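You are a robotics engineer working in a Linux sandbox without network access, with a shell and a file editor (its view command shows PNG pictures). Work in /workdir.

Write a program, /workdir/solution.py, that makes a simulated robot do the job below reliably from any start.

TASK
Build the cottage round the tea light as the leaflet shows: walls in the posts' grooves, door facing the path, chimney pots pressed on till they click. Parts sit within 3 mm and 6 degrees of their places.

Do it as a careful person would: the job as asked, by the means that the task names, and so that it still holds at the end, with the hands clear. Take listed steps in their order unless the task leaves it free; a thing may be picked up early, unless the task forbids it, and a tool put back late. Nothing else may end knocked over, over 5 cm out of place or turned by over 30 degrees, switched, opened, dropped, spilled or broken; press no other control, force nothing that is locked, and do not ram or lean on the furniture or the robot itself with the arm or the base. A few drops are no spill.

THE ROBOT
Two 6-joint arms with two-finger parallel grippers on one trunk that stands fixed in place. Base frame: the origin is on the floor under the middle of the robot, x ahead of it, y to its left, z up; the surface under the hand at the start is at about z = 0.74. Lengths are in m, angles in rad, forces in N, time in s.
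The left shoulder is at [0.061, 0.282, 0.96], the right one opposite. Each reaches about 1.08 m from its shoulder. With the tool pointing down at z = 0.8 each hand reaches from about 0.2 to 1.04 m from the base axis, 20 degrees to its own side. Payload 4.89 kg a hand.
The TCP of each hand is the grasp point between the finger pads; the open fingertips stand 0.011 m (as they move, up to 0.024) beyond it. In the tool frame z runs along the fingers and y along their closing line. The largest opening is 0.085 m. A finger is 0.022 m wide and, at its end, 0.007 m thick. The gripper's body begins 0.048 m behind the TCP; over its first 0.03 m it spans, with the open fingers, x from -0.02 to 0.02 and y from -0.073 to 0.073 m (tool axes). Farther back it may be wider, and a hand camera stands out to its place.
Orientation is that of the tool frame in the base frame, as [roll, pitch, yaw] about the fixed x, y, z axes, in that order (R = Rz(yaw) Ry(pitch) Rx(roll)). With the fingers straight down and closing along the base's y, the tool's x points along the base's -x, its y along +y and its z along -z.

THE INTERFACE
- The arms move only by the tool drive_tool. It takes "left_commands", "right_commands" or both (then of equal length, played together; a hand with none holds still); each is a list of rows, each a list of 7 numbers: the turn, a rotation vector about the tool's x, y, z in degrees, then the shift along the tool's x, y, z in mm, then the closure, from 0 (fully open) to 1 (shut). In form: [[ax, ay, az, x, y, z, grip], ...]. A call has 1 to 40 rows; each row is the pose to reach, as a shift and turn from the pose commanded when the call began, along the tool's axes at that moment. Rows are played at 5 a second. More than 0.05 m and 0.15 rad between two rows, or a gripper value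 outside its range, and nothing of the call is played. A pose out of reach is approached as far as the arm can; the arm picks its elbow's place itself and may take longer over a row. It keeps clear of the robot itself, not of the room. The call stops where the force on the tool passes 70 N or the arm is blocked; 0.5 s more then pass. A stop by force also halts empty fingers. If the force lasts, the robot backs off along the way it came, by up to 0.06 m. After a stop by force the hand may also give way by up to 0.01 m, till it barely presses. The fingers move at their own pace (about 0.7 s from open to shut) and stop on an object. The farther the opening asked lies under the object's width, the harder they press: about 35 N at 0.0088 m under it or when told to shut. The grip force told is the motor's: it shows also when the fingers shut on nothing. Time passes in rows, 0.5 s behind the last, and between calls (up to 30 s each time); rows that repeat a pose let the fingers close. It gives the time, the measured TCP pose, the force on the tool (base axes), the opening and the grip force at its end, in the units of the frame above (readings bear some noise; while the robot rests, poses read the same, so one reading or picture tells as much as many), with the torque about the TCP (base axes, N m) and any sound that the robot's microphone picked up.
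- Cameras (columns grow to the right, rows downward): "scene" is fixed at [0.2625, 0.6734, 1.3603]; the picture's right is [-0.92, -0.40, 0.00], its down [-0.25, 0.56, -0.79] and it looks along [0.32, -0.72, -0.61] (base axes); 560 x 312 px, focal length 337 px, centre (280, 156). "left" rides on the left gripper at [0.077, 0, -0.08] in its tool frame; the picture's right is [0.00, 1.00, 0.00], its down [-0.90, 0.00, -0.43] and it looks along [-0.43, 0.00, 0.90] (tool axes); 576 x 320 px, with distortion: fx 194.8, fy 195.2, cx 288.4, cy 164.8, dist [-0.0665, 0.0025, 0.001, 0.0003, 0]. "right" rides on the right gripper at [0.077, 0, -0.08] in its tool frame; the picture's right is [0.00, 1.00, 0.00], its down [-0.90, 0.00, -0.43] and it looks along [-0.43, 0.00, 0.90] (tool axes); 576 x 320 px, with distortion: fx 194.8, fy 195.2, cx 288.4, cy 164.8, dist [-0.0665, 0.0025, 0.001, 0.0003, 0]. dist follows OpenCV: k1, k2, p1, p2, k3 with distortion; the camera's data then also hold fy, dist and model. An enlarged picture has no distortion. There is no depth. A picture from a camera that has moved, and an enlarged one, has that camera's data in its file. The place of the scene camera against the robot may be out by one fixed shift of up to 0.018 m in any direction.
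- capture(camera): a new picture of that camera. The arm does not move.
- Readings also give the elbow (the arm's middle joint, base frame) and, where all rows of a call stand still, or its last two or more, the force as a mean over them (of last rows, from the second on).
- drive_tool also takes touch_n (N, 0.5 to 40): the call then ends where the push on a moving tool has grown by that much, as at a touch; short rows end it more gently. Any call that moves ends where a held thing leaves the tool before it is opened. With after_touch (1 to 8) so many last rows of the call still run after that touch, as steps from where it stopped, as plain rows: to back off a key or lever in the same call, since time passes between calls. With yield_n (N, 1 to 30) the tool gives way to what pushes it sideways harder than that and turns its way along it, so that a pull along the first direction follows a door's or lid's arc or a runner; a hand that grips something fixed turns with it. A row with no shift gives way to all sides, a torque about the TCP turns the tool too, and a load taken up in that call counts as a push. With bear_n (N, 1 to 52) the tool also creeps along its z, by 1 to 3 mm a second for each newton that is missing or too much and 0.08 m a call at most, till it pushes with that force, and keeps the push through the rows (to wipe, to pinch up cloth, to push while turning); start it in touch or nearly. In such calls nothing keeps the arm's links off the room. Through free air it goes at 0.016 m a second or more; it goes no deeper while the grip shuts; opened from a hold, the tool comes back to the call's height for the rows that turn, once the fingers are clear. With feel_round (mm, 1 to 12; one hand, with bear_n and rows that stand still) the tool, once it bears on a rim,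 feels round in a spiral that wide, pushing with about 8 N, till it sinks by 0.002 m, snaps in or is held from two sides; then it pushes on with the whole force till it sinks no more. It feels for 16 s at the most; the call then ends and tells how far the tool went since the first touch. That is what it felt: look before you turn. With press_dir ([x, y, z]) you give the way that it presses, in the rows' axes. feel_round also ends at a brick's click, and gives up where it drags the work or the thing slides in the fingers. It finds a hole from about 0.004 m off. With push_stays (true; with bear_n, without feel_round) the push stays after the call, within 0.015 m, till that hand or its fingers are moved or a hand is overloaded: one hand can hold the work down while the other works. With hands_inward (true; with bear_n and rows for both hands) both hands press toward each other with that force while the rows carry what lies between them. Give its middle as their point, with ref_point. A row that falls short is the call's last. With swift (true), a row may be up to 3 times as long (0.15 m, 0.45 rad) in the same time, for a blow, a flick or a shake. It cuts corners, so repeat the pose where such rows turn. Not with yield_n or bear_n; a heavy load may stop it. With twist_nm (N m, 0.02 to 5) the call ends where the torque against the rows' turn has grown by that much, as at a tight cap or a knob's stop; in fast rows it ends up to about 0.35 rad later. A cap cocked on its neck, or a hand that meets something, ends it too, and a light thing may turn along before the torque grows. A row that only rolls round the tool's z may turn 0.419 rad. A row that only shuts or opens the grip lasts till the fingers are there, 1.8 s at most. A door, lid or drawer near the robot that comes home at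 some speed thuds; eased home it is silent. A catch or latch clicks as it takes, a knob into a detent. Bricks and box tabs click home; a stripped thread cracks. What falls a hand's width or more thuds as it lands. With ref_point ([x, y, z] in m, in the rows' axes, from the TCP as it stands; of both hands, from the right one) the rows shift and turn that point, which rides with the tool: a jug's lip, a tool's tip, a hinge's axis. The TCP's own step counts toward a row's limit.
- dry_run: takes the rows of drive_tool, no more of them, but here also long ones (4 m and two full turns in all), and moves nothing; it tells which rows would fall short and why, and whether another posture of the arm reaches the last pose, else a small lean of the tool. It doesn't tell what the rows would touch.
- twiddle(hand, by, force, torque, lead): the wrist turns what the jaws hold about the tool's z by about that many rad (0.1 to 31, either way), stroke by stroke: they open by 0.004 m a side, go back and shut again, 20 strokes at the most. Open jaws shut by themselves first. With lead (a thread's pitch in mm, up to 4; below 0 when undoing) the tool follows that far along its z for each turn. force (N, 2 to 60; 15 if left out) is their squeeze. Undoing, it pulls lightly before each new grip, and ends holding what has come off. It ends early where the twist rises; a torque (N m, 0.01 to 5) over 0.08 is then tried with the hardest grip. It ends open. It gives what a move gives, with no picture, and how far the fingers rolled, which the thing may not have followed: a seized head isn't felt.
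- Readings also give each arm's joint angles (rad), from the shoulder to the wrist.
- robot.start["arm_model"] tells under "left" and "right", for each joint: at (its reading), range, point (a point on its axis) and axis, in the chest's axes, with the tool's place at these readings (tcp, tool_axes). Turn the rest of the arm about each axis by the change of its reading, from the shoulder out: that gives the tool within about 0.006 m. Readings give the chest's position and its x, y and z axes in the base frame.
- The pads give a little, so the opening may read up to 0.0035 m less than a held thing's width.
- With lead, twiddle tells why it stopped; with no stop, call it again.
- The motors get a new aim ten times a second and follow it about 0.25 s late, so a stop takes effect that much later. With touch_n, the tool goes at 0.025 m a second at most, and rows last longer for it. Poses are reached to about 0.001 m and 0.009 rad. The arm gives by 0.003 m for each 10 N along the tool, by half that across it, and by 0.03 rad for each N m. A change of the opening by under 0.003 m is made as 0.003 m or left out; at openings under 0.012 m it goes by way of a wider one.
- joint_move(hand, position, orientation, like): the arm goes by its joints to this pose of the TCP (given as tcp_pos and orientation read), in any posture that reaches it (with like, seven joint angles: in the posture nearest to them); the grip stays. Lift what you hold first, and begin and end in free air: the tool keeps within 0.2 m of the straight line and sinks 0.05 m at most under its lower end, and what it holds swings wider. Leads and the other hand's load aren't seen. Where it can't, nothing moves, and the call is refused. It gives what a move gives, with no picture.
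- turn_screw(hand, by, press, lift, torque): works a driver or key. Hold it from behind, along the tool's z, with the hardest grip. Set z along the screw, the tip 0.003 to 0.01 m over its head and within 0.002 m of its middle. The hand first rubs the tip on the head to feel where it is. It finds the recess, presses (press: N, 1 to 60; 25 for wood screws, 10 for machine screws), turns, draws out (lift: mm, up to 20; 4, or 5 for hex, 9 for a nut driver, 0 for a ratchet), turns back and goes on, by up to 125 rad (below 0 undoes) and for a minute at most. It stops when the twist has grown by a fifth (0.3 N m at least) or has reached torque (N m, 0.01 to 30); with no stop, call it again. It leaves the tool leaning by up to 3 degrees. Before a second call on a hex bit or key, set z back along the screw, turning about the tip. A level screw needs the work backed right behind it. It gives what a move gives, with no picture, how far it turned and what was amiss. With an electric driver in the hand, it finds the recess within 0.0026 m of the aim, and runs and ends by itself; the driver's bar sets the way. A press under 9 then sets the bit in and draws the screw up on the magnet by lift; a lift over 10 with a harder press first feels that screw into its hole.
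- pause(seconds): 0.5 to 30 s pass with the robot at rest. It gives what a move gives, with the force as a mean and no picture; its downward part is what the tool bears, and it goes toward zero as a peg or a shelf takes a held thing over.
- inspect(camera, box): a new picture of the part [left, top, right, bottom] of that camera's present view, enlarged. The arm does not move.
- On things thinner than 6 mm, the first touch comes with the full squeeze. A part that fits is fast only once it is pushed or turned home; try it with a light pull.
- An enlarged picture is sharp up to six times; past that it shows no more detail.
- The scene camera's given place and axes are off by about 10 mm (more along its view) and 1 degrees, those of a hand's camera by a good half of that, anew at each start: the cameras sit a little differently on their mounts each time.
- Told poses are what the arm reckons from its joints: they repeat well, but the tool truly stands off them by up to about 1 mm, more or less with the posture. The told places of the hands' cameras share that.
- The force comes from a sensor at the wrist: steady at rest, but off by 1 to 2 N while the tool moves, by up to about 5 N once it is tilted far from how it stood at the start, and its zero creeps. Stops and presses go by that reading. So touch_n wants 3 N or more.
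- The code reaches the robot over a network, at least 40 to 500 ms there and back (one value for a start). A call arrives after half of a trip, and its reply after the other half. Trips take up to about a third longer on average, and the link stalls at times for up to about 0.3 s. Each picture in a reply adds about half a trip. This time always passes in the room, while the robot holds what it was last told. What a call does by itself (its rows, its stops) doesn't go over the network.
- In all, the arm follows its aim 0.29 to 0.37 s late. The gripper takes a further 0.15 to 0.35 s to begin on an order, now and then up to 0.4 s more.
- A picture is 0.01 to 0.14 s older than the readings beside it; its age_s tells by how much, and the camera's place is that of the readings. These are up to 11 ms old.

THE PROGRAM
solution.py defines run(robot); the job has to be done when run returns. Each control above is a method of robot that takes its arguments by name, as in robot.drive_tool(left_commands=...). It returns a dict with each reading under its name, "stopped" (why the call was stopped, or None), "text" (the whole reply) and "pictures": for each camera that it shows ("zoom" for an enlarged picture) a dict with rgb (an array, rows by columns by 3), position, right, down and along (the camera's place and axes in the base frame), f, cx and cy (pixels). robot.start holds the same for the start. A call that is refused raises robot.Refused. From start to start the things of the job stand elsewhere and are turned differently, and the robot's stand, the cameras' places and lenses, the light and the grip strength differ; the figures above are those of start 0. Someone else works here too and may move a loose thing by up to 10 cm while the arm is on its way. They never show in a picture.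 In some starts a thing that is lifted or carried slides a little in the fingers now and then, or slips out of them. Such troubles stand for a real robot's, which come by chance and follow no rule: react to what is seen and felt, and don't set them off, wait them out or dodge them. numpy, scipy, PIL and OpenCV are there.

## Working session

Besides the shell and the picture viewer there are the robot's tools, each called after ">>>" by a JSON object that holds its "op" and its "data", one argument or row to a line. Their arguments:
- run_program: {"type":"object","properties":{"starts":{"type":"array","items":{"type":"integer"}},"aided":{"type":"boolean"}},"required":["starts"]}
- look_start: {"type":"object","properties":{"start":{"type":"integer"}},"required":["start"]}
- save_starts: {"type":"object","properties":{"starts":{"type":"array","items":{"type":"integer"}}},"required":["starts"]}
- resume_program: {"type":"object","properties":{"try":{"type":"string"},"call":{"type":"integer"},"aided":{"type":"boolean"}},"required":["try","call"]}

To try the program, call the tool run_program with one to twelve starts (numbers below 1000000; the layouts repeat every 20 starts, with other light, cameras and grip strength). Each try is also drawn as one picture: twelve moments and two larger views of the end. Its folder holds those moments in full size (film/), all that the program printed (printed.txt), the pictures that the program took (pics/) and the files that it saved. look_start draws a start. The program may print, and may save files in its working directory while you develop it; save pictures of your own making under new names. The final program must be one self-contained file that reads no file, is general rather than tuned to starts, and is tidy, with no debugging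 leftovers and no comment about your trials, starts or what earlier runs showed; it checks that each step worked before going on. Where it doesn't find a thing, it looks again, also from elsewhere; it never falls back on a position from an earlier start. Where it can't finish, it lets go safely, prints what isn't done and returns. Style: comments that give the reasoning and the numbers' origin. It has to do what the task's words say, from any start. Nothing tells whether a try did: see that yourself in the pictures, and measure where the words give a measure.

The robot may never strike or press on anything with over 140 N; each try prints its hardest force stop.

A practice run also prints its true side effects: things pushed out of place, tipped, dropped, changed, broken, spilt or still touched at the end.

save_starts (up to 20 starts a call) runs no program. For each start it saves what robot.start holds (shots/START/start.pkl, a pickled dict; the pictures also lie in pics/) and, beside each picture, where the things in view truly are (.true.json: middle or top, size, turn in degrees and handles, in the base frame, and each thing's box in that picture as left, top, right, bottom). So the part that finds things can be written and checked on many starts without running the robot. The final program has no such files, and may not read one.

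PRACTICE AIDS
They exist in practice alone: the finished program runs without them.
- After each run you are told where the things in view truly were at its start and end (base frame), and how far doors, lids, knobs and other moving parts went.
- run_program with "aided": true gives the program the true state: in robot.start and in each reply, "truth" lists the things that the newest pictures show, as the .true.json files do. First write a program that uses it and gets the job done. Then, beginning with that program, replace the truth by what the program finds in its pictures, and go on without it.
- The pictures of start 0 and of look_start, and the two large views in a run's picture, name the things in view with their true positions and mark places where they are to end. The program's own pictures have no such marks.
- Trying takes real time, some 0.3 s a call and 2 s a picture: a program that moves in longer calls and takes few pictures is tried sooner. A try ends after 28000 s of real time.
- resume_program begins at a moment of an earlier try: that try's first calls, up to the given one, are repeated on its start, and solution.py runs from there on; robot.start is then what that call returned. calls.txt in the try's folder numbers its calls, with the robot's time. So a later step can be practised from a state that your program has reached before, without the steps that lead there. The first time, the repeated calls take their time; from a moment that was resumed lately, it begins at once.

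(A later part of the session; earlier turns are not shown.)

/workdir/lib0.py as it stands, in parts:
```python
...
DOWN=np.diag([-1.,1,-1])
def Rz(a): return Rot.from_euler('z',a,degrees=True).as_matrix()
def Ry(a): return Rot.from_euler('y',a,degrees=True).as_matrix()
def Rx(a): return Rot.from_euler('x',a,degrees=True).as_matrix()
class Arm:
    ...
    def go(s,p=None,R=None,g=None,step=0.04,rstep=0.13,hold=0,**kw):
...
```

```bash
cd /workdir; ls -R runs/002_start0; cat runs/002_start0/printed.txt | head -30; cat runs/002_start0/calls.txt; python3 -c "
from PIL import Image
import glob
fs=sorted(glob.glob('runs/002_start0/pics/*.png'))
print(fs)
fs=fs[-6:]
W=Image.new('RGB',(576*2,320*3))
for s,f in enumerate(fs):
    W.paste(Image.open(f).rotate(180),((s%2)*576,(s//2)*320))
W.save(f'/tmp/m.png')
"
```

```text
runs/002_start0:
calls.txt
film
film.png
pics
printed.txt
solution.py

runs/002_start0/film:
00_0s.png
01_0s.png
02_0s.png
03_0s.png
04_0s.png
05_0s.png
06_5s.png
07_5s.png
08_5s.png
09_5s.png
10_5s.png
11_5s.png

runs/002_start0/pics:
000_left.json
000_left.png
000_right.json
000_right.png
000_scene.json
000_scene.png
003_right.json
003_right.png
004_zoom.json
004_zoom.png
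005_zoom.json
005_zoom.png
006_zoom.json
006_zoom.png
007_zoom.json
007_zoom.png
008_zoom.json
008_zoom.png
t: 1.4
left_tcp_pos: [0.5998, 0.3499, 1.0996]
left_orientation: [-3.14, 0.002, 3.142]
left_wrist_force: [0.0, -0.3, -0.2]
left_wrist_torque: [0.05, 0.0, 0.0]
left_finger_gap: 0.0852
left_finger_force: 0.1
left_joint angles: [-0.12, 0.089, 0.0, 1.588, 1.677, 1.569, -0.119]
left_elbow: [0.0981, 0.4181, 1.3827]
right_tcp_pos: [0.5366, -0.1619, 1.0978]
right_orientation: [3.14, 0.001, -3.141]
right_wrist_force: [-0.4, -0.1, -0.5]
right_wrist_torque: [0.0, -0.05, 0.01]
right_finger_gap: 0.0852
right_finger_force: 0.0
right_joint angles: [0.246, 0.082, 0.0, 1.6, 1.686, 1.571, 0.246]
right_elbow: [0.092, -0.4051, 1.3839]
left joints allow a turn about the tool's z of: [2.793, -3.142]
chest position: [0.0001, -0.0, 0.96]
chest axes: [[1.0, 0.0001, 0.0], [-0.0001, 1.0, 0.0], [0.0, 0.0, 1.0]]
dict_keys(['stopped', 'text', 't', 'left_tcp_pos', 'left_orientation', 'left_wrist_force', 'left_wrist_torque', 'left_finger_gap', 'left_finger_force', 'left_joint angles', 'left_elbow', 'right_tcp_pos', 'right_orientation', 'right_wrist_force', 'right_wrist_torque', 'right_finger_gap', 'right_finger_force', 'right_joint angles', 'right_elbow', "left joints allow a turn about the tool's z of", 'chest position', 'chest axes', 'pictures']) dict_keys([])
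t: 3.6
left_tcp_pos: [0.5998, 0.35, 1.0998]
left_orientation: [-3.142, 0.0, 3.142]
left_wrist_force: [0.0, -0.5, 0.2]
left_wrist_torque: [0.07, -0.01, 0.01]
left_finger_gap: 0.0852
left_finger_force: 0.0
left_joint angles: [-0.12, 0.089, 0.0, 1.588, 1.677, 1.571, -0.119]
left_elbow: [0.0981, 0.4181, 1.3827]
1 1.4 s drive_tool
2 3.6 s drive_tool
3 3.7 s capture
4 3.8 s inspect
5 4.0 s inspect
6 4.2 s inspect
7 4.3 s inspect
8 4.5 s inspect
['runs/002_start0/pics/000_left.png', 'runs/002_start0/pics/000_right.png', 'runs/002_start0/pics/000_scene.png', 'runs/002_start0/pics/003_right.png', 'runs/002_start0/pics/004_zoom.png', 'runs/002_start0/pics/005_zoom.png', 'runs/002_start0/pics/006_zoom.png', 'runs/002_start0/pics/007_zoom.png', 'runs/002_start0/pics/008_zoom.png']
```

View /tmp/m.png

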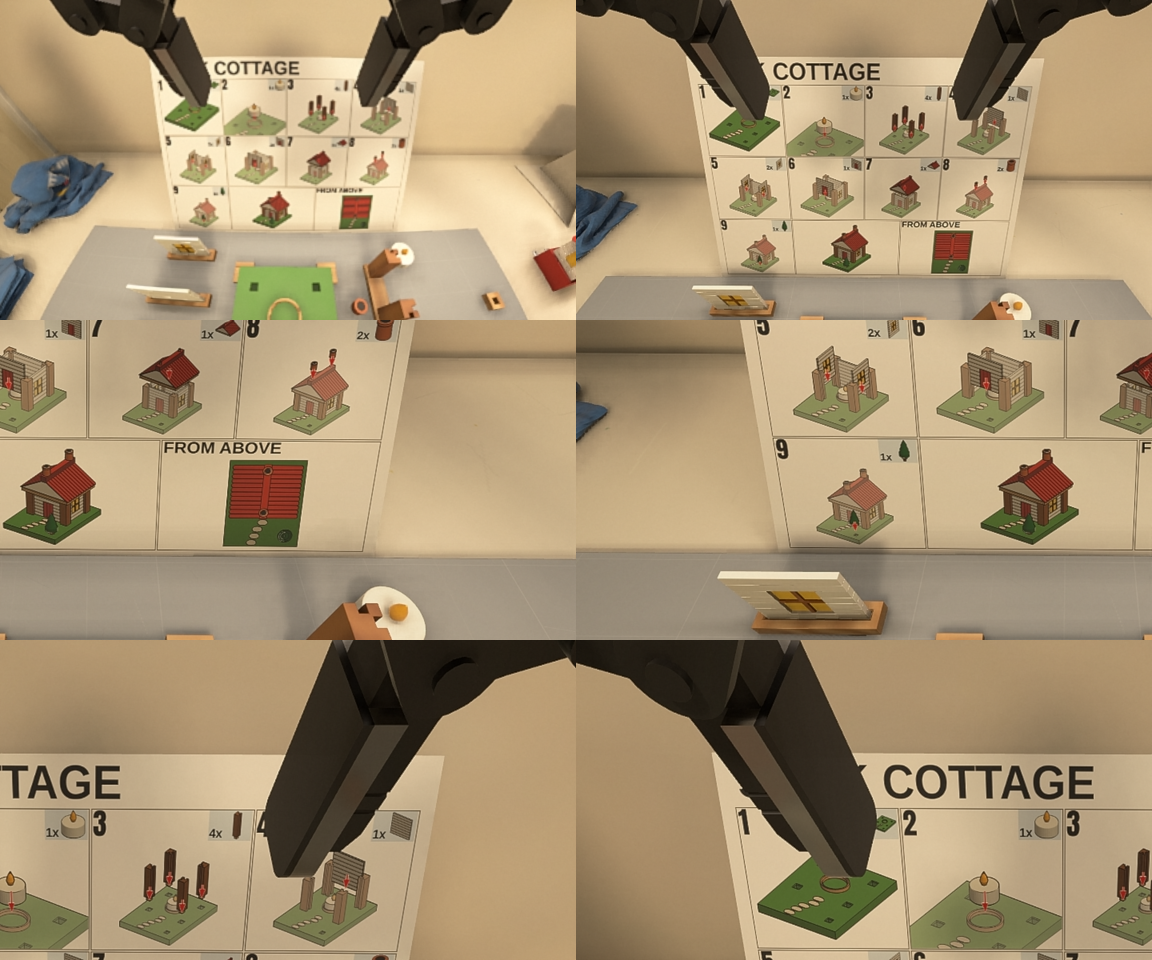

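View /workdir/runs/002_start0/film.png

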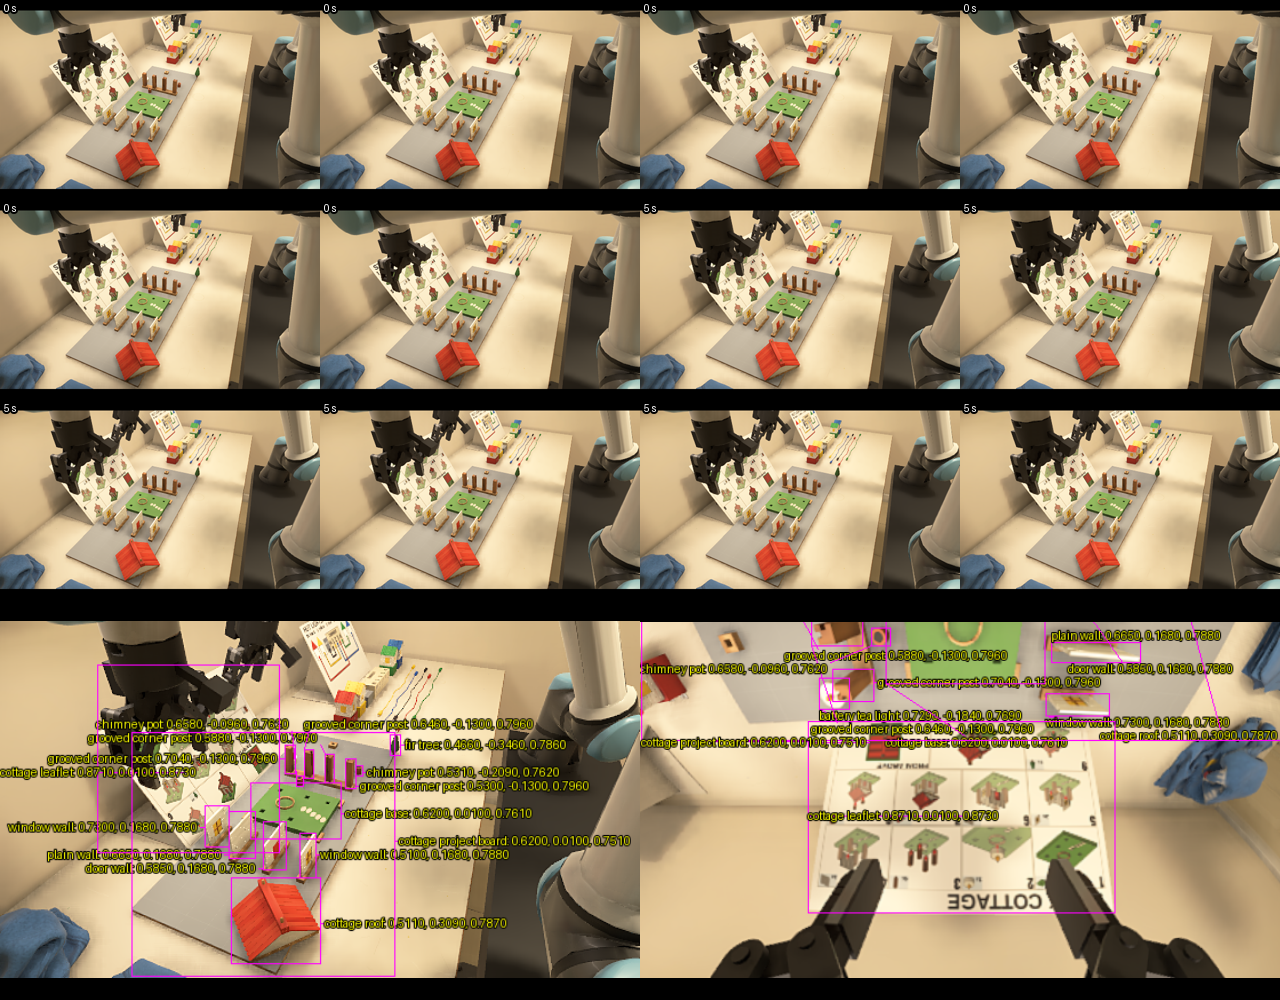

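```bash
cd /workdir; cat >> lib0.py <<'EOF'
CAM=np.array([0.077,0,-0.08]); CAM_AX=np.array([[0,1,0],[-0.902,0,-0.432],[-0.432,0,0.902]])
def proj(pic,P):
    d=np.atleast_2d(P)-pic['position']
    x=d@pic['right']/(d@pic['along']); y=d@pic['down']/(d@pic['along'])
    if 'dist' in pic:
        k1,k2,p1,p2,k3=pic['dist']; r2=x*x+y*y; s=1+k1*r2+k2*r2*r2+k3*r2**3
        x,y=x*s+2*p1*x*y+p2*(r2+2*x*x), y*s+p1*(r2+2*y*y)+2*p2*x*y
    return np.c_[pic['cx']+pic['f']*x,pic['cy']+pic.get('fy',pic['f'])*y]
def zoom_at(robot,cam,pic,P,z=6):
    u,v=proj(pic,P)[0]; w,h=576/z/2,320/z/2
    u=np.clip(u,w,576-w); v=np.clip(v,h,320-h)
    return robot.inspect(camera=cam,box=[int(u-w),int(v-h),int(u+w),int(v+h)])['pictures']['zoom']
EOF
cat > prog.py <<'EOF'
def run(robot):
    L=Arm(robot,'left'); R=Arm(robot,'right')
    r=L.go([0.5,0.4,1.1])
    r=R.go([0.74,0.01,1.09],Ry(-30)@DOWN)
    pic=robot.capture(camera='right')['pictures']['right']
    for b in ([200,150,290,205],[285,150,375,205],[200,110,290,160],[285,110,375,160],[200,60,290,115],[285,60,375,115],[150,140,250,205],[330,140,430,205],[160,100,250,150],[330,100,420,150]):
        r=robot.inspect(camera='right',box=b)
    # base from above
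    r=R.go([0.70,0.01,0.92],Ry(25)@DOWN)
    pic=robot.capture(camera='right')['pictures']['right']
    zoom_at(robot,'right',pic,[0.62,0.01,0.77],1.3)
    r=R.go([0.62,0.01,0.86],DOWN)
    pic=robot.capture(camera='right')['pictures']['right']
    zoom_at(robot,'right',pic,[0.62,0.01,0.77],1.3)
    r=R.go([0.62,-0.13,0.95],Ry(25)@DOWN)
    pic=robot.capture(camera='right')['pictures']['right']
    for x in (0.53,0.588,0.646,0.704):
        zoom_at(robot,'right',pic,[x,-0.13,0.839],5)
EOF
cat lib0.py prog.py > solution.py
cat > mont.py <<'EOF'
import sys,glob
from PIL import Image, ImageDraw
def mont(fs,cols=2,rot=0,out='/tmp/m.png',scale=1):
    ims=[Image.open(f).convert('RGB').rotate(rot) for f in fs]
    w=int(max(i.width for i in ims)*scale); h=int(max(i.height for i in ims)*scale)
    W=Image.new('RGB',(w*cols,h*((len(fs)+cols-1)//cols)))
    for s,(f,i) in enumerate(zip(fs,ims)):
        if scale!=1: i=i.resize((int(i.width*scale),int(i.height*scale)),Image.LANCZOS)
        ImageDraw.Draw(i).text((2,2),f.split('/')[-1][:-4],fill=(255,0,255))
        W.paste(i,((s%cols)*w,(s//cols)*h))
    W.save(out)
if __name__=='__main__':
    run=glob.glob(f'/workdir/runs/{int(sys.argv[1]):03d}_*')[0]
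    a,b=int(sys.argv[2]),int(sys.argv[3])
    fs=[f for f in sorted(glob.glob(run+'/pics/*.png')) if a<=int(f.split('/')[-1].split('_')[0])<=b]
    mont(fs,int(sys.argv[4]) if len(sys.argv)>4 else 2,int(sys.argv[5]) if len(sys.argv)>5 else 0,sys.argv[6] if len(sys.argv)>6 else '/tmp/m.png')
EOF
```

```text
(no output)
```

>>> {"op": "run_program", "data": {
  "starts": [0]
}}

```text
start 0: the program ran to its end; ended at 13 s after 25 calls; force stops 0; side effects: none; picture: runs/003_start0/film.png
truly, at the start (base frame, m): battery tea light middle [0.729, -0.184, 0.769], turned -36.0 degrees; grooved corner post middle [0.53, -0.13, 0.796], turned -90.0 degrees; grooved corner post middle [0.588, -0.13, 0.796], turned 0.0 degrees; grooved corner post middle [0.646, -0.13, 0.796], turned -180.0 degrees; grooved corner post middle [0.704, -0.13, 0.796], turned -90.0 degrees; plain wall middle [0.665, 0.168, 0.788], turned -90.0 degrees; window wall middle [0.51, 0.168, 0.788], turned -90.0 degrees; window wall middle [0.73, 0.168, 0.788], turned -90.0 degrees; door wall middle [0.585, 0.168, 0.788], turned -90.0 degrees; cottage roof middle [0.511, 0.309, 0.787], turned 50.0 degrees; fir tree middle [0.466, -0.346, 0.786], turned 101.0 degrees; chimney pot middle [0.531, -0.209, 0.762], turned 57.0 degrees; chimney pot middle [0.658, -0.096, 0.762], turned 163.0 degrees; folded blue t-shirt middle [0.58, 0.55, 0.771], turned -89.0 degrees; cottage base middle [0.62, 0.01, 0.761], turned -90.0 degrees; cottage project board middle [0.62, 0.01, 0.751], turned -90.0 degrees
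truly, at the end (base frame, m): battery tea light middle [0.729, -0.184, 0.769], turned -36.0 degrees; grooved corner post middle [0.53, -0.13, 0.796], turned -90.0 degrees; grooved corner post middle [0.588, -0.13, 0.796], turned 0.0 degrees; grooved corner post middle [0.646, -0.13, 0.796], turned -180.0 degrees; grooved corner post middle [0.704, -0.13, 0.796], turned -90.0 degrees; plain wall middle [0.665, 0.168, 0.788], turned -90.0 degrees; window wall middle [0.51, 0.168, 0.788], turned -90.0 degrees; window wall middle [0.73, 0.168, 0.788], turned -90.0 degrees; door wall middle [0.585, 0.168, 0.788], turned -90.0 degrees; cottage roof middle [0.511, 0.309, 0.787], turned 50.0 degrees; fir tree middle [0.466, -0.346, 0.786], turned 101.0 degrees; chimney pot middle [0.531, -0.209, 0.762], turned 57.0 degrees; chimney pot middle [0.658, -0.096, 0.762], turned 163.0 degrees; cottage base middle [0.62, 0.01, 0.761], turned -90.0 degrees; cottage project board middle [0.62, 0.01, 0.751], turned -90.0 degrees; cottage leaflet middle [0.871, 0.01, 0.873], turned -90.0 degrees
```

```bash
cd /workdir; python3 mont.py 3 4 13 3 180 /tmp/m.png; python3 mont.py 3 14 25 3 0 /tmp/m2.png
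```

```text
(no output)
```

View /tmp/m.png

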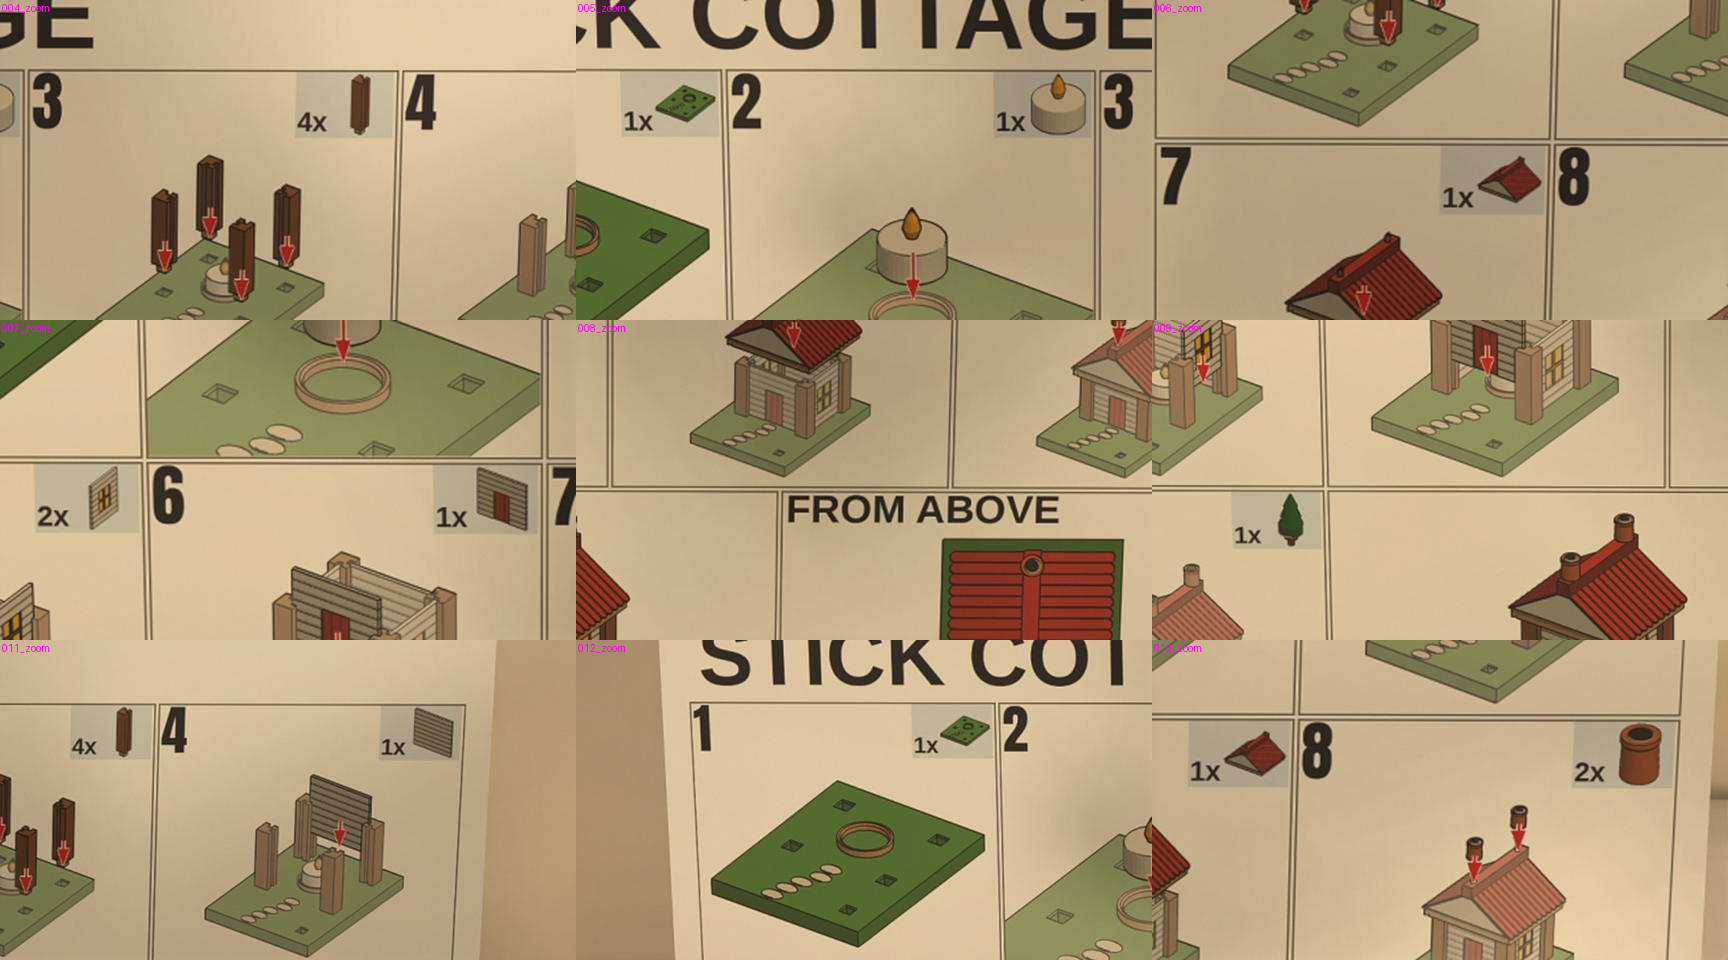

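View /tmp/m2.png

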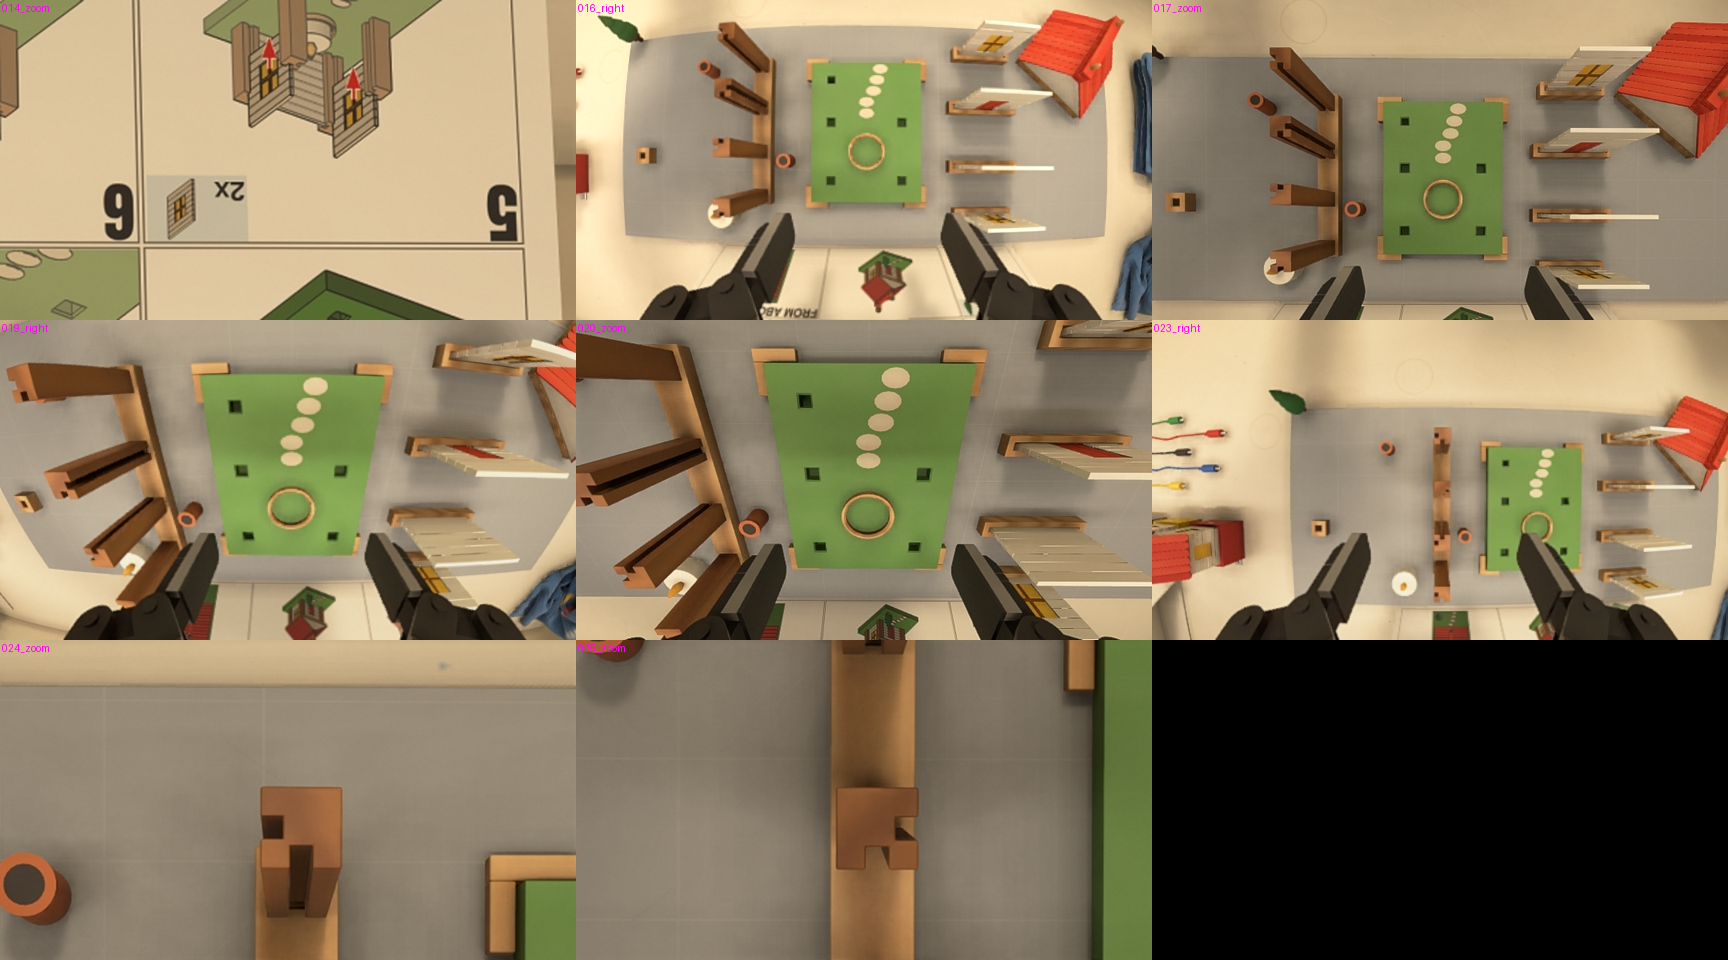

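```bash
cd /workdir; cat >> lib0.py <<'EOF'
_n=[0]
def keep(pic,tag,arm=None):
    _n[0]+=1
    d=dict(pic)
    if arm is not None:
        d['tcp']=arm.last[arm.name+'_tcp_pos']; d['ori']=arm.last[arm.name+'_orientation']; d['gap']=arm.last[arm.name+'_finger_gap']
    pickle.dump(d,open(f'v{_n[0]:03d}_{tag}.pkl','wb'))
    return pic
def cam_pose(eye,target,yaw):
    """tool pose that puts the camera at eye looking at target; yaw = heading of picture's down direction"""
    a=np.array(target,float)-eye; a/=np.linalg.norm(a)
    h=Rz(yaw)@np.array([0,1.,0]); r=h-a*(a@h); r/=np.linalg.norm(r)
    d=np.cross(a,r)
    ax=np.array([[0,1,0],[-0.902,0,-0.4317],[-0.4317,0,0.902]])
    R=np.c_[r,d,a]@ax
    R=Rot.from_matrix(R).as_matrix()
    return np.array(eye)-R@CAM,R
def snap(robot,arm,tag,P=None,z=None):
    pic=robot.capture(camera=arm.name)['pictures'][arm.name]
    keep(pic,tag,arm)
    if P is not None:
        for zz in np.atleast_1d(z):
            keep(zoom_at(robot,arm.name,pic,P,zz),tag+f'_z{zz}',arm)
    return pic
def info(r,h):
    print(r['t'],r['stopped'],r[h+'_tcp_pos'],r[h+'_orientation'],'F',r[h+'_wrist_force'],'T',r[h+'_wrist_torque'],'gap',r[h+'_finger_gap'],r[h+'_finger_force'], {k:v for k,v in r.items() if not k.startswith(('left','right','chest')) and k not in('text','t','stopped','pictures','truth')})
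EOF
cat > prog.py <<'EOF'
def run(robot):
    print(robot.start['truth'])
    L=Arm(robot,'left'); R=Arm(robot,'right')
    r=L.go([0.45,0.45,1.1])
    C=np.array([0.63,0.01,0.771])
    for i,(yaw,off,h) in enumerate([(0,[0,0],0.25),(0,[-0.07,0],0.2),(60,[-0.03,-0.06],0.22),(120,[0.02,-0.03],0.22),(60,[0,0],0.3),(-60,[-0.03,0.06],0.22),(-100,[0,0.05],0.22),(0,[-0.12,0],0.18)]):
        R.go(*cam_pose(C+[off[0],off[1],h],C,yaw),hold=1); info(R.last,'right')
        snap(robot,R,'cal',C,1.5)
    # close views of the sockets
    for P in ([0.6,-0.036,0.771],[0.545,-0.036,0.771]):
        P=np.array(P)
        R.go(*cam_pose(P+[-0.05,0,0.14],P,0),hold=1)
        snap(robot,R,'hole',P,6)
    P=np.array([0.64,0.01,0.771]);snap(robot,R,'ring',P,5)
    # tree, pot, tea light from the side
    R.go([0.5,-0.2,1.0])
    for tag,P,z in (('tree',[0.466,-0.346,0.786],2.5),('pot',[0.531,-0.209,0.762],6),('tea',[0.729,-0.184,0.769],5)):
        P=np.array(P)
        R.go(*cam_pose(P+[-0.04,-0.13,0.13],P,70),hold=1); info(R.last,'right')
        snap(robot,R,tag,P,z)
    R.go([0.5,-0.3,1.05],DOWN)
    P=np.array([0.511,0.309,0.79])
    for yaw,off in ((0,[0,0,0.22]),(50,[-0.1,-0.12,0.15]),(-40,[-0.12,0.1,0.15])):
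        L.go(*cam_pose(P+off,P,yaw),hold=1); info(L.last,'left')
        snap(robot,L,'roof',P,1.8)
EOF
cat lib0.py prog.py > solution.py
cat > mv.py <<'EOF'
import sys,glob,pickle
from PIL import Image, ImageDraw
def rundir(n): return sorted(glob.glob(f'/workdir/runs/{int(n):03d}_*'))[0]
def load(n,pat='*'):
    return {f.split('/')[-1][:-4]:pickle.load(open(f,'rb')) for f in sorted(glob.glob(rundir(n)+f'/**/v{pat}.pkl',recursive=True))}
def mont(items,cols=3,out='/tmp/m.png',scale=1):
    ims=[(k,Image.fromarray(v['rgb'] if isinstance(v,dict) else v)) for k,v in items]
    w=int(max(i.width for _,i in ims)*scale); h=int(max(i.height for _,i in ims)*scale)
    W=Image.new('RGB',(w*cols,h*((len(ims)+cols-1)//cols)))
    for s,(f,i) in enumerate(ims):
        if scale!=1: i=i.resize((int(i.width*scale),int(i.height*scale)),Image.LANCZOS)
        ImageDraw.Draw(i).text((2,2),f,fill=(255,0,255))
        W.paste(i,((s%cols)*w,(s//cols)*h))
    W.save(out)
if __name__=='__main__':
    d={}
    for p in sys.argv[2].split(','): d.update(load(sys.argv[1],p))
    mont(sorted(d.items()),int(sys.argv[3]) if len(sys.argv)>3 else 3,sys.argv[4] if len(sys.argv)>4 else '/tmp/m.png',float(sys.argv[5]) if len(sys.argv)>5 else 1)
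EOF
```

```text
(no output)
```

>>> {"op": "run_program", "data": {
  "starts": [0],
  "aided": true
}}

```text
start 0: the program ran to its end; ended at 53 s after 53 calls; force stops 0; side effects: none; picture: runs/004_start0/film.png
truly, at the start (base frame, m): battery tea light middle [0.729, -0.184, 0.769], turned -36.0 degrees; grooved corner post middle [0.53, -0.13, 0.796], turned -90.0 degrees; grooved corner post middle [0.588, -0.13, 0.796], turned 0.0 degrees; grooved corner post middle [0.646, -0.13, 0.796], turned -180.0 degrees; grooved corner post middle [0.704, -0.13, 0.796], turned -90.0 degrees; plain wall middle [0.665, 0.168, 0.788], turned -90.0 degrees; window wall middle [0.51, 0.168, 0.788], turned -90.0 degrees; window wall middle [0.73, 0.168, 0.788], turned -90.0 degrees; door wall middle [0.585, 0.168, 0.788], turned -90.0 degrees; cottage roof middle [0.511, 0.309, 0.787], turned 50.0 degrees; fir tree middle [0.466, -0.346, 0.786], turned 101.0 degrees; chimney pot middle [0.531, -0.209, 0.762], turned 57.0 degrees; chimney pot middle [0.658, -0.096, 0.762], turned 163.0 degrees; folded blue t-shirt middle [0.58, 0.55, 0.771], turned -89.0 degrees; cottage base middle [0.62, 0.01, 0.761], turned -90.0 degrees; cottage project board middle [0.62, 0.01, 0.751], turned -90.0 degrees
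truly, at the end (base frame, m): battery tea light middle [0.729, -0.184, 0.769], turned -36.0 degrees; grooved corner post middle [0.53, -0.13, 0.796], turned -90.0 degrees; grooved corner post middle [0.588, -0.13, 0.796], turned 0.0 degrees; grooved corner post middle [0.646, -0.13, 0.796], turned -180.0 degrees; grooved corner post middle [0.704, -0.13, 0.796], turned -90.0 degrees; plain wall middle [0.665, 0.168, 0.788], turned -90.0 degrees; window wall middle [0.51, 0.168, 0.788], turned -90.0 degrees; window wall middle [0.73, 0.168, 0.788], turned -90.0 degrees; door wall middle [0.585, 0.168, 0.788], turned -90.0 degrees; cottage roof middle [0.511, 0.309, 0.787], turned 50.0 degrees; fir tree middle [0.466, -0.346, 0.786], turned 101.0 degrees; chimney pot middle [0.531, -0.209, 0.762], turned 57.0 degrees; chimney pot middle [0.658, -0.096, 0.762], turned 163.0 degrees; folded blue t-shirt middle [0.58, 0.55, 0.771], turned -89.0 degrees; folded blue t-shirt middle [0.59, 0.554, 0.75], turned -91.0 degrees; red plug middle [0.496, -0.519, 0.747], turned -1.0 degrees
entre': [0.466, -0.346, 0.786], 'size': [0.028, 0.028, 0.07], 'yaw': 101.0, 'tilt': 0, 'foot_top_z': [0.751, 0.821]}, {'name': 'chimney pot', 'centre': [0.531, -0.209, 0.762], 'size': [0.018, 0.018, 0.022], 'yaw': 57.0, 'tilt': 0, 'foot_top_z': [0.751, 0.773]}, {'name': 'chimney pot', 'centre': [0.658, -0.096, 0.762], 'size': [0.018, 0.018, 0.022], 'yaw': 163.0, 'tilt': 0, 'foot_top_z': [0.751, 0.773]}, {'name': 'folded blue t-shirt', 'centre': [0.58, 0.55, 0.771], 'size': [0.189, 0.229, 0.021], 'yaw': -89.0, 'tilt': 0, 'foot_top_z': [0.761, 0.782]}, {'name': 'cottage base', 'centre': [0.62, 0.01, 0.761], 'size': [0.144, 0.184, 0.021], 'yaw': -90.0, 'tilt': 0, 'foot_top_z': [0.751, 0.772]}, {'name':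 'cottage project board', 'centre': [0.62, 0.01, 0.751], 'size': [0.76, 0.31, 0.023], 'yaw': -90.0, 'tilt': 0, 'foot_top_z': [0.74, 0.763]}]
4.6 None [0.6651, 0.0103, 0.9154] [3.141, -0.447, 3.138] F [-0.7, -1.3, 0.3] T [0.22, -0.07, -0.07] gap 0.0852 0.1 {}
6.4 None [0.6284, 0.0097, 0.8837] [-3.14, -0.108, 3.138] F [0.0, -0.7, -0.3] T [0.09, 0.02, 0.0] gap 0.0852 0.2 {}
9.6 None [0.6304, 0.0061, 0.9009] [3.128, -0.152, -2.087] F [-0.3, 0.1, 0.1] T [-0.02, -0.01, 0.02] gap 0.0852 0.1 {}
12.7 None [0.6234, 0.0239, 0.8929] [3.133, -0.29, -1.044] F [0.4, 0.2, -0.8] T [-0.09, 0.09, 0.01] gap 0.0852 0.1 {}
15.7 None [0.6477, 0.0404, 0.9658] [-3.136, -0.448, -2.1] F [0.4, -0.1, -0.2] T [0.01, 0.14, 0.02] gap 0.0852 0.1 {}
20.3 None [0.6306, 0.0133, 0.901] [-3.129, -0.15, 2.087] F [-0.6, -0.1, -0.1] T [0.03, -0.08, -0.01] gap 0.0852 0.0 {}
22.8 None [0.6244, 0.0026, 0.8968] [3.103, -0.227, 1.414] F [-0.4, 0.2, -0.2] T [-0.03, -0.08, -0.02] gap 0.0852 0.1 {}
26.8 None [0.5977, 0.0095, 0.8829] [-3.138, 0.141, -3.14] F [-0.2, 0.5, -0.4] T [-0.08, -0.05, -0.01] gap 0.0852 0.0 {}
35.9 None [0.457, -0.3805, 0.8686] [3.117, 0.365, -1.899] F [-0.6, -0.1, 0.0] T [0.01, -0.12, -0.05] gap 0.0852 0.2 {}
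38.0 None [0.5217, -0.2436, 0.844] [3.115, 0.363, -1.899] F [-0.8, -0.2, -0.4] T [0.04, -0.18, -0.06] gap 0.0852 0.0 {}
40.2 None [0.7198, -0.2181, 0.8516] [3.114, 0.365, -1.899] F [-1.0, -0.6, -0.4] T [0.11, -0.2, -0.07] gap 0.0852 0.0 {}
45.6 None [0.5457, 0.3088, 0.9045] [3.14, -0.447, 3.14] F [-1.0, -0.4, 1.0] T [0.03, -0.22, 0.0] gap 0.0852 0.0 {}
48.9 None [0.4754, 0.2658, 0.8928] [-3.138, 0.358, -2.267] F [1.7, 0.1, -0.3] T [0.03, 0.24, 0.05] gap 0.0852 0.1 {}
52.7 None [0.4678, 0.3451, 0.8919] [3.136, 0.361, 2.442] F [0.3, 0.1, 0.0] T [-0.03, 0.02, -0.02] gap 0.0852 0.0 {}
```

```bash
cd /workdir; ls runs/004_start0 | head -50 | tr '\n' ' '; python3 mv.py 4 '*hole_z*,*ring_z*,*tree_z*,*pot_z*,*tea_z*,*roof_z*' 3
```

```text
calls.txt film film.png pics printed.txt solution.py v001_cal.pkl v002_cal_z1.5.pkl v003_cal.pkl v004_cal_z1.5.pkl v005_cal.pkl v006_cal_z1.5.pkl v007_cal.pkl v008_cal_z1.5.pkl v009_cal.pkl v010_cal_z1.5.pkl v011_cal.pkl v012_cal_z1.5.pkl v013_cal.pkl v014_cal_z1.5.pkl v015_cal.pkl v016_cal_z1.5.pkl v017_hole.pkl v018_hole_z6.pkl v019_hole.pkl v020_hole_z6.pkl v021_ring.pkl v022_ring_z5.pkl v023_tree.pkl v024_tree_z2.5.pkl v025_pot.pkl v026_pot_z6.pkl v027_tea.pkl v028_tea_z5.pkl v029_roof.pkl v030_roof_z1.8.pkl v031_roof.pkl v032_roof_z1.8.pkl v033_roof.pkl v034_roof_z1.8.pkl 
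```

View /tmp/m.png

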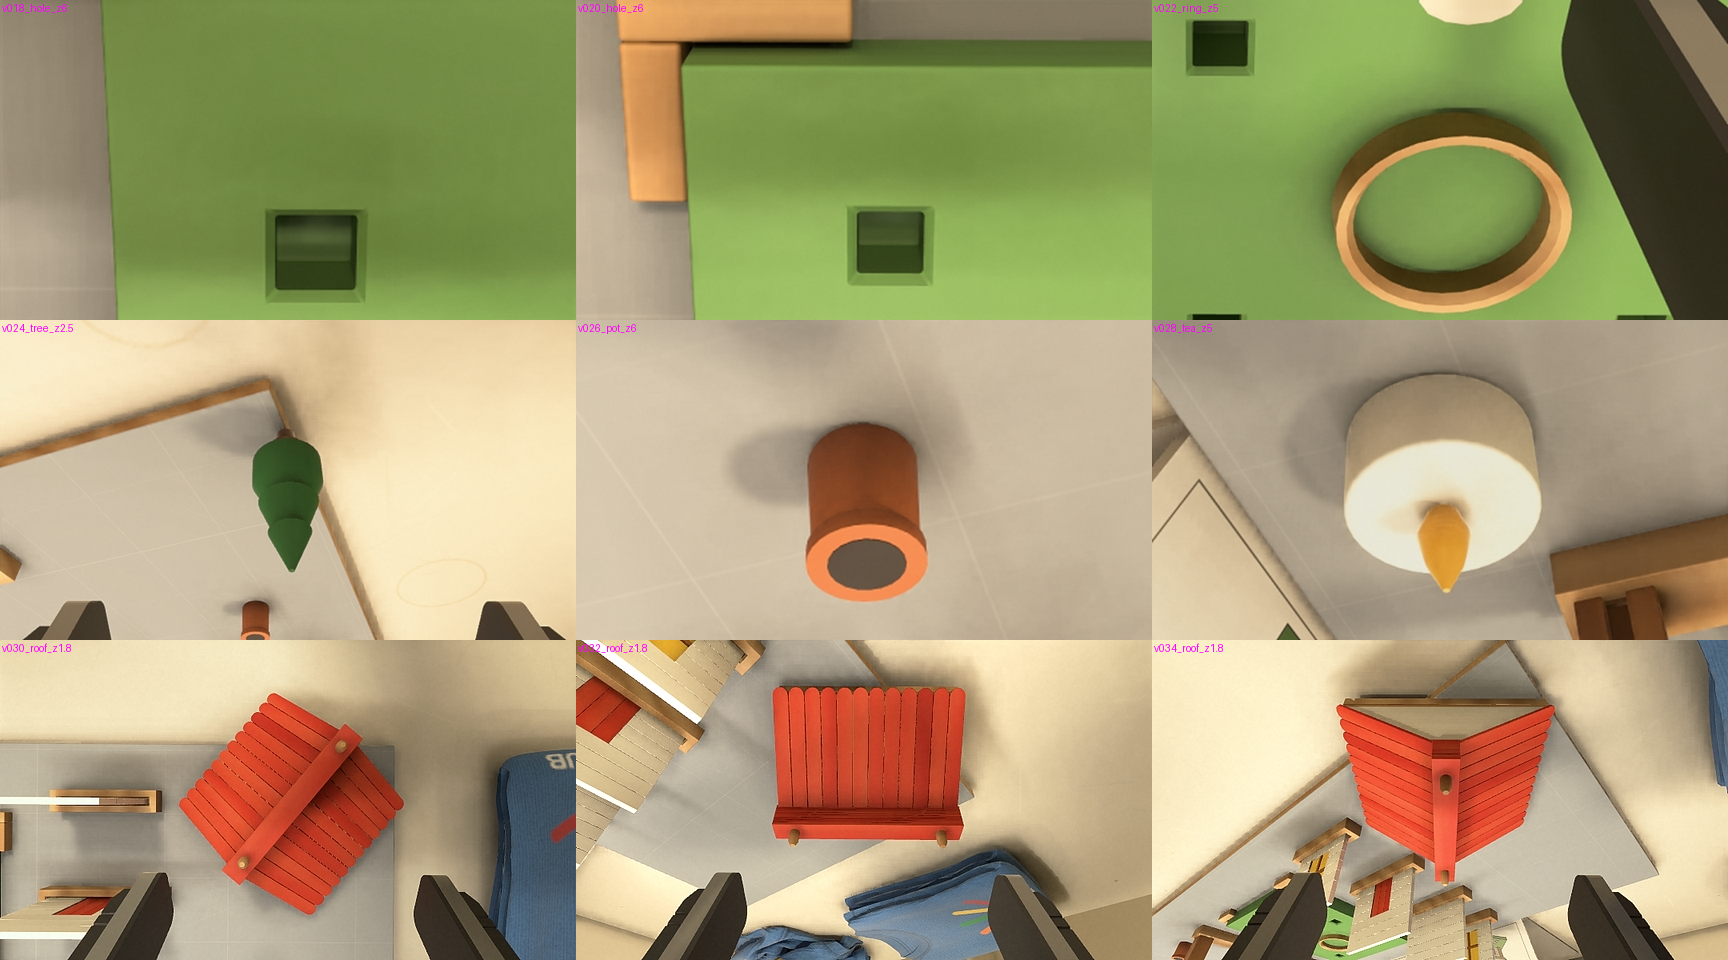

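```bash
cd /workdir; cat > cal0.py <<'EOF'
import numpy as np, cv2
from mv import *
from lib0 import *
from scipy.optimize import least_squares
from scipy import ndimage as ndi
d=load(4,'*cal*')
def corr(p,x):
    q=dict(p); Rc=np.c_[p['right'],p['down'],p['along']]
    q['position']=p['position']+Rc@x[:3]; Rn=Rc@Rot.from_rotvec(x[3:6]).as_matrix()
    q['right'],q['down'],q['along']=Rn.T; return q
def back(p,uv,z):
    x=(uv[0]-p['cx'])/p['f']; y=(uv[1]-p['cy'])/p['f']
    r=p['right']*x+p['down']*y+p['along']; return p['position']+r*(z-p['position'][2])/r[2]
H=np.array([[0.6,-0.036,.77],[0.6,0.056,.77],[0.676,-0.036,.77],[0.676,0.056,.77],[0.555,-0.036,.77]])
obs=[]
for k,p in d.items():
    if 'z1.5' not in k: continue
    im=p['rgb'].astype(float)
    g=(im[...,1]>im[...,0]*1.08)&(im[...,1]>im[...,2]*1.3)
    lab,n=ndi.label(g); big=lab==np.argmax(np.bincount(lab.ravel())[1:])+1
    big=ndi.binary_fill_holes(big); lvl=np.median(im[...,1][big])
    dk=ndi.binary_erosion(big,iterations=3)&(im[...,1]<0.62*lvl)
    lab,n=ndi.label(dk)
    for i in range(1,n+1):
        m=lab==i
        if m.sum()<30: continue
        yy,xx=np.nonzero(m); uv=np.array([xx.mean()+.5,yy.mean()+.5])
        P=back(p,uv,0.77); j=np.argmin(np.linalg.norm(H-P,axis=1))
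        if np.linalg.norm(H[j]-P)<0.018: obs.append((p,j,uv)); print(k,j,P.round(4),m.sum())
def res(x):
    return np.concatenate([proj(corr(p,x),x[6+3*j:9+3*j])[0]-uv for p,j,uv in obs])
s=least_squares(res,np.r_[np.zeros(6),H.ravel()],x_scale=0.001)
print(s.x[:3]*1000,np.degrees(s.x[3:6])); print(s.x[6:].reshape(-1,3).round(5)); print(np.std(s.fun))
np.save('cal_s0_right.npy',s.x[:6])
EOF
python3 cal0.py | tail -12
```

```text
v016_cal_z1.5 4 [ 0.5541 -0.0333  0.77  ] 193
v016_cal_z1.5 0 [ 0.6112 -0.0337  0.77  ] 161
v016_cal_z1.5 1 [0.6114 0.0595 0.77  ] 154
v016_cal_z1.5 2 [ 0.6885 -0.0338  0.77  ] 97
v016_cal_z1.5 3 [0.6888 0.0593 0.77  ] 101
[-3.53820056 -4.0419438   6.19847381] [-0.05327159  0.37529206 -0.20206427]
[[ 0.61037 -0.0356   0.76474]
 [ 0.61     0.05648  0.76493]
 [ 0.68624 -0.03536  0.76525]
 [ 0.6861   0.05662  0.7653 ]
 [ 0.55434 -0.0357   0.76421]]
0.16284508985018076
```

```bash
cd /workdir; cat > prog.py <<'EOF'
def G(w): return float(np.clip(1-w/0.085,0,1))
def run(robot):
    L=Arm(robot,'left'); R=Arm(robot,'right')
    def show(H,O,tag,P,yaw,s,zs,dz=-0.03):
        # H holds, O looks
        H.go([0.55,s*0.1,1.08],Rz(yaw)@DOWN,hold=1); info(H.last,H.name)
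        snap(robot,H,tag+'_own',H.p+[0,0,dz],2)
        snap(robot,O,tag,H.p+[0,0,dz],zs)
    def pick(H,p,yaw,w0):
        H.go([p[0],p[1],0.98],Rz(yaw)@DOWN,g=G(w0)); H.go(p,hold=1); info(H.last,H.name)
        H.go(g=1); info(H.last,H.name); H.go([p[0],p[1],0.98]); info(H.last,H.name)
    def put(H,p,yaw,w0):
        H.go([p[0],p[1],0.98],Rz(yaw)@DOWN); H.go(np.array(p)+[0,0,0.02]); H.go(np.array(p)-[0,0,0.003],touch_n=4); info(H.last,H.name)
        H.go(g=G(w0)); H.go([p[0],p[1],0.98])
    L.go(*cam_pose(np.array([0.55,0.14,1.02]),[0.55,-0.1,1.04],-90),step=0.03); info(L.last,'left')
    R.go([0.55,-0.1,1.05],Rz(90)@DOWN); snap(robot,L,'grip_open',R.p+[0,0,0.05],1.5)
    for w in (0.05,0.03,0.0):
        R.go(g=G(w)); info(R.last,'right'); snap(robot,L,'grip',R.p+[0,0,0.01],3); snap(robot,R,'grip_own')
    R.go([0.55,-0.1,1.0],DOWN);snap(robot,L,'grip_side',R.p+[0,0,0.08],1.2)
    p=[0.53,-0.13,0.838]; pick(R,p,0,0.04)
    show(R,L,'post',p,0,-1,[2.5],-0.045); keep(zoom_at(robot,'left',snap(robot,L,'x'),R.p+[0,0,-0.08],6),'post_peg',L)
    put(R,p,0,0.04)
    p=[0.531,-0.209,0.778]; pick(R,p,0,0.04)
    show(R,L,'pot',p,0,-1,[6],-0.016)
    R.go(R=Rx(50)@DOWN);snap(robot,L,'pot_under',R.p+R.R@[0,0,0.02],6)
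    put(R,p,0,0.04)
    p=[0.466,-0.346,0.795]; pick(R,p,11,0.06)
    show(R,L,'tree',p,0,-1,[4],-0.015)
    R.go(R=Rx(50)@DOWN);snap(robot,L,'tree_under',R.p+R.R@[0,0,0.03],6)
    R.go([0.5,-0.4,0.9],DOWN);R.go([0.5,-0.42,0.79]);R.go(g=0);R.go([0.5,-0.42,1.0])
    L.go([0.55,0.2,1.05],DOWN)
    R.go(*cam_pose(np.array([0.55,-0.16,1.0]),[0.55,0.1,1.04],90),step=0.03); info(R.last,'right')
    p=[0.585,0.168,0.828]; pick(L,p,90,0.03)
    show(L,R,'wall',p,0,1,[3],-0.04)
    show(L,R,'wall_edge',p,90,1,[3],-0.04);keep(zoom_at(robot,'right',snap(robot,R,'x'),L.p+[0,0,-0.075],6),'wall_foot',R)
    put(L,p,90,0.03)
    p=[0.511,0.309,0.826]; pick(L,p,-40,0.04)
    show(L,R,'roof',p,0,1,[2],-0.04)
    show(L,R,'roof_end',p,90,1,[2],-0.04)
    L.go([0.55,0.16,1.05],Rx(-50)@DOWN);snap(robot,R,'roof_under',L.p+L.R@[0,0,0.06],2)
EOF
cat lib0.py prog.py > solution.py
```

```text
(no output)
```

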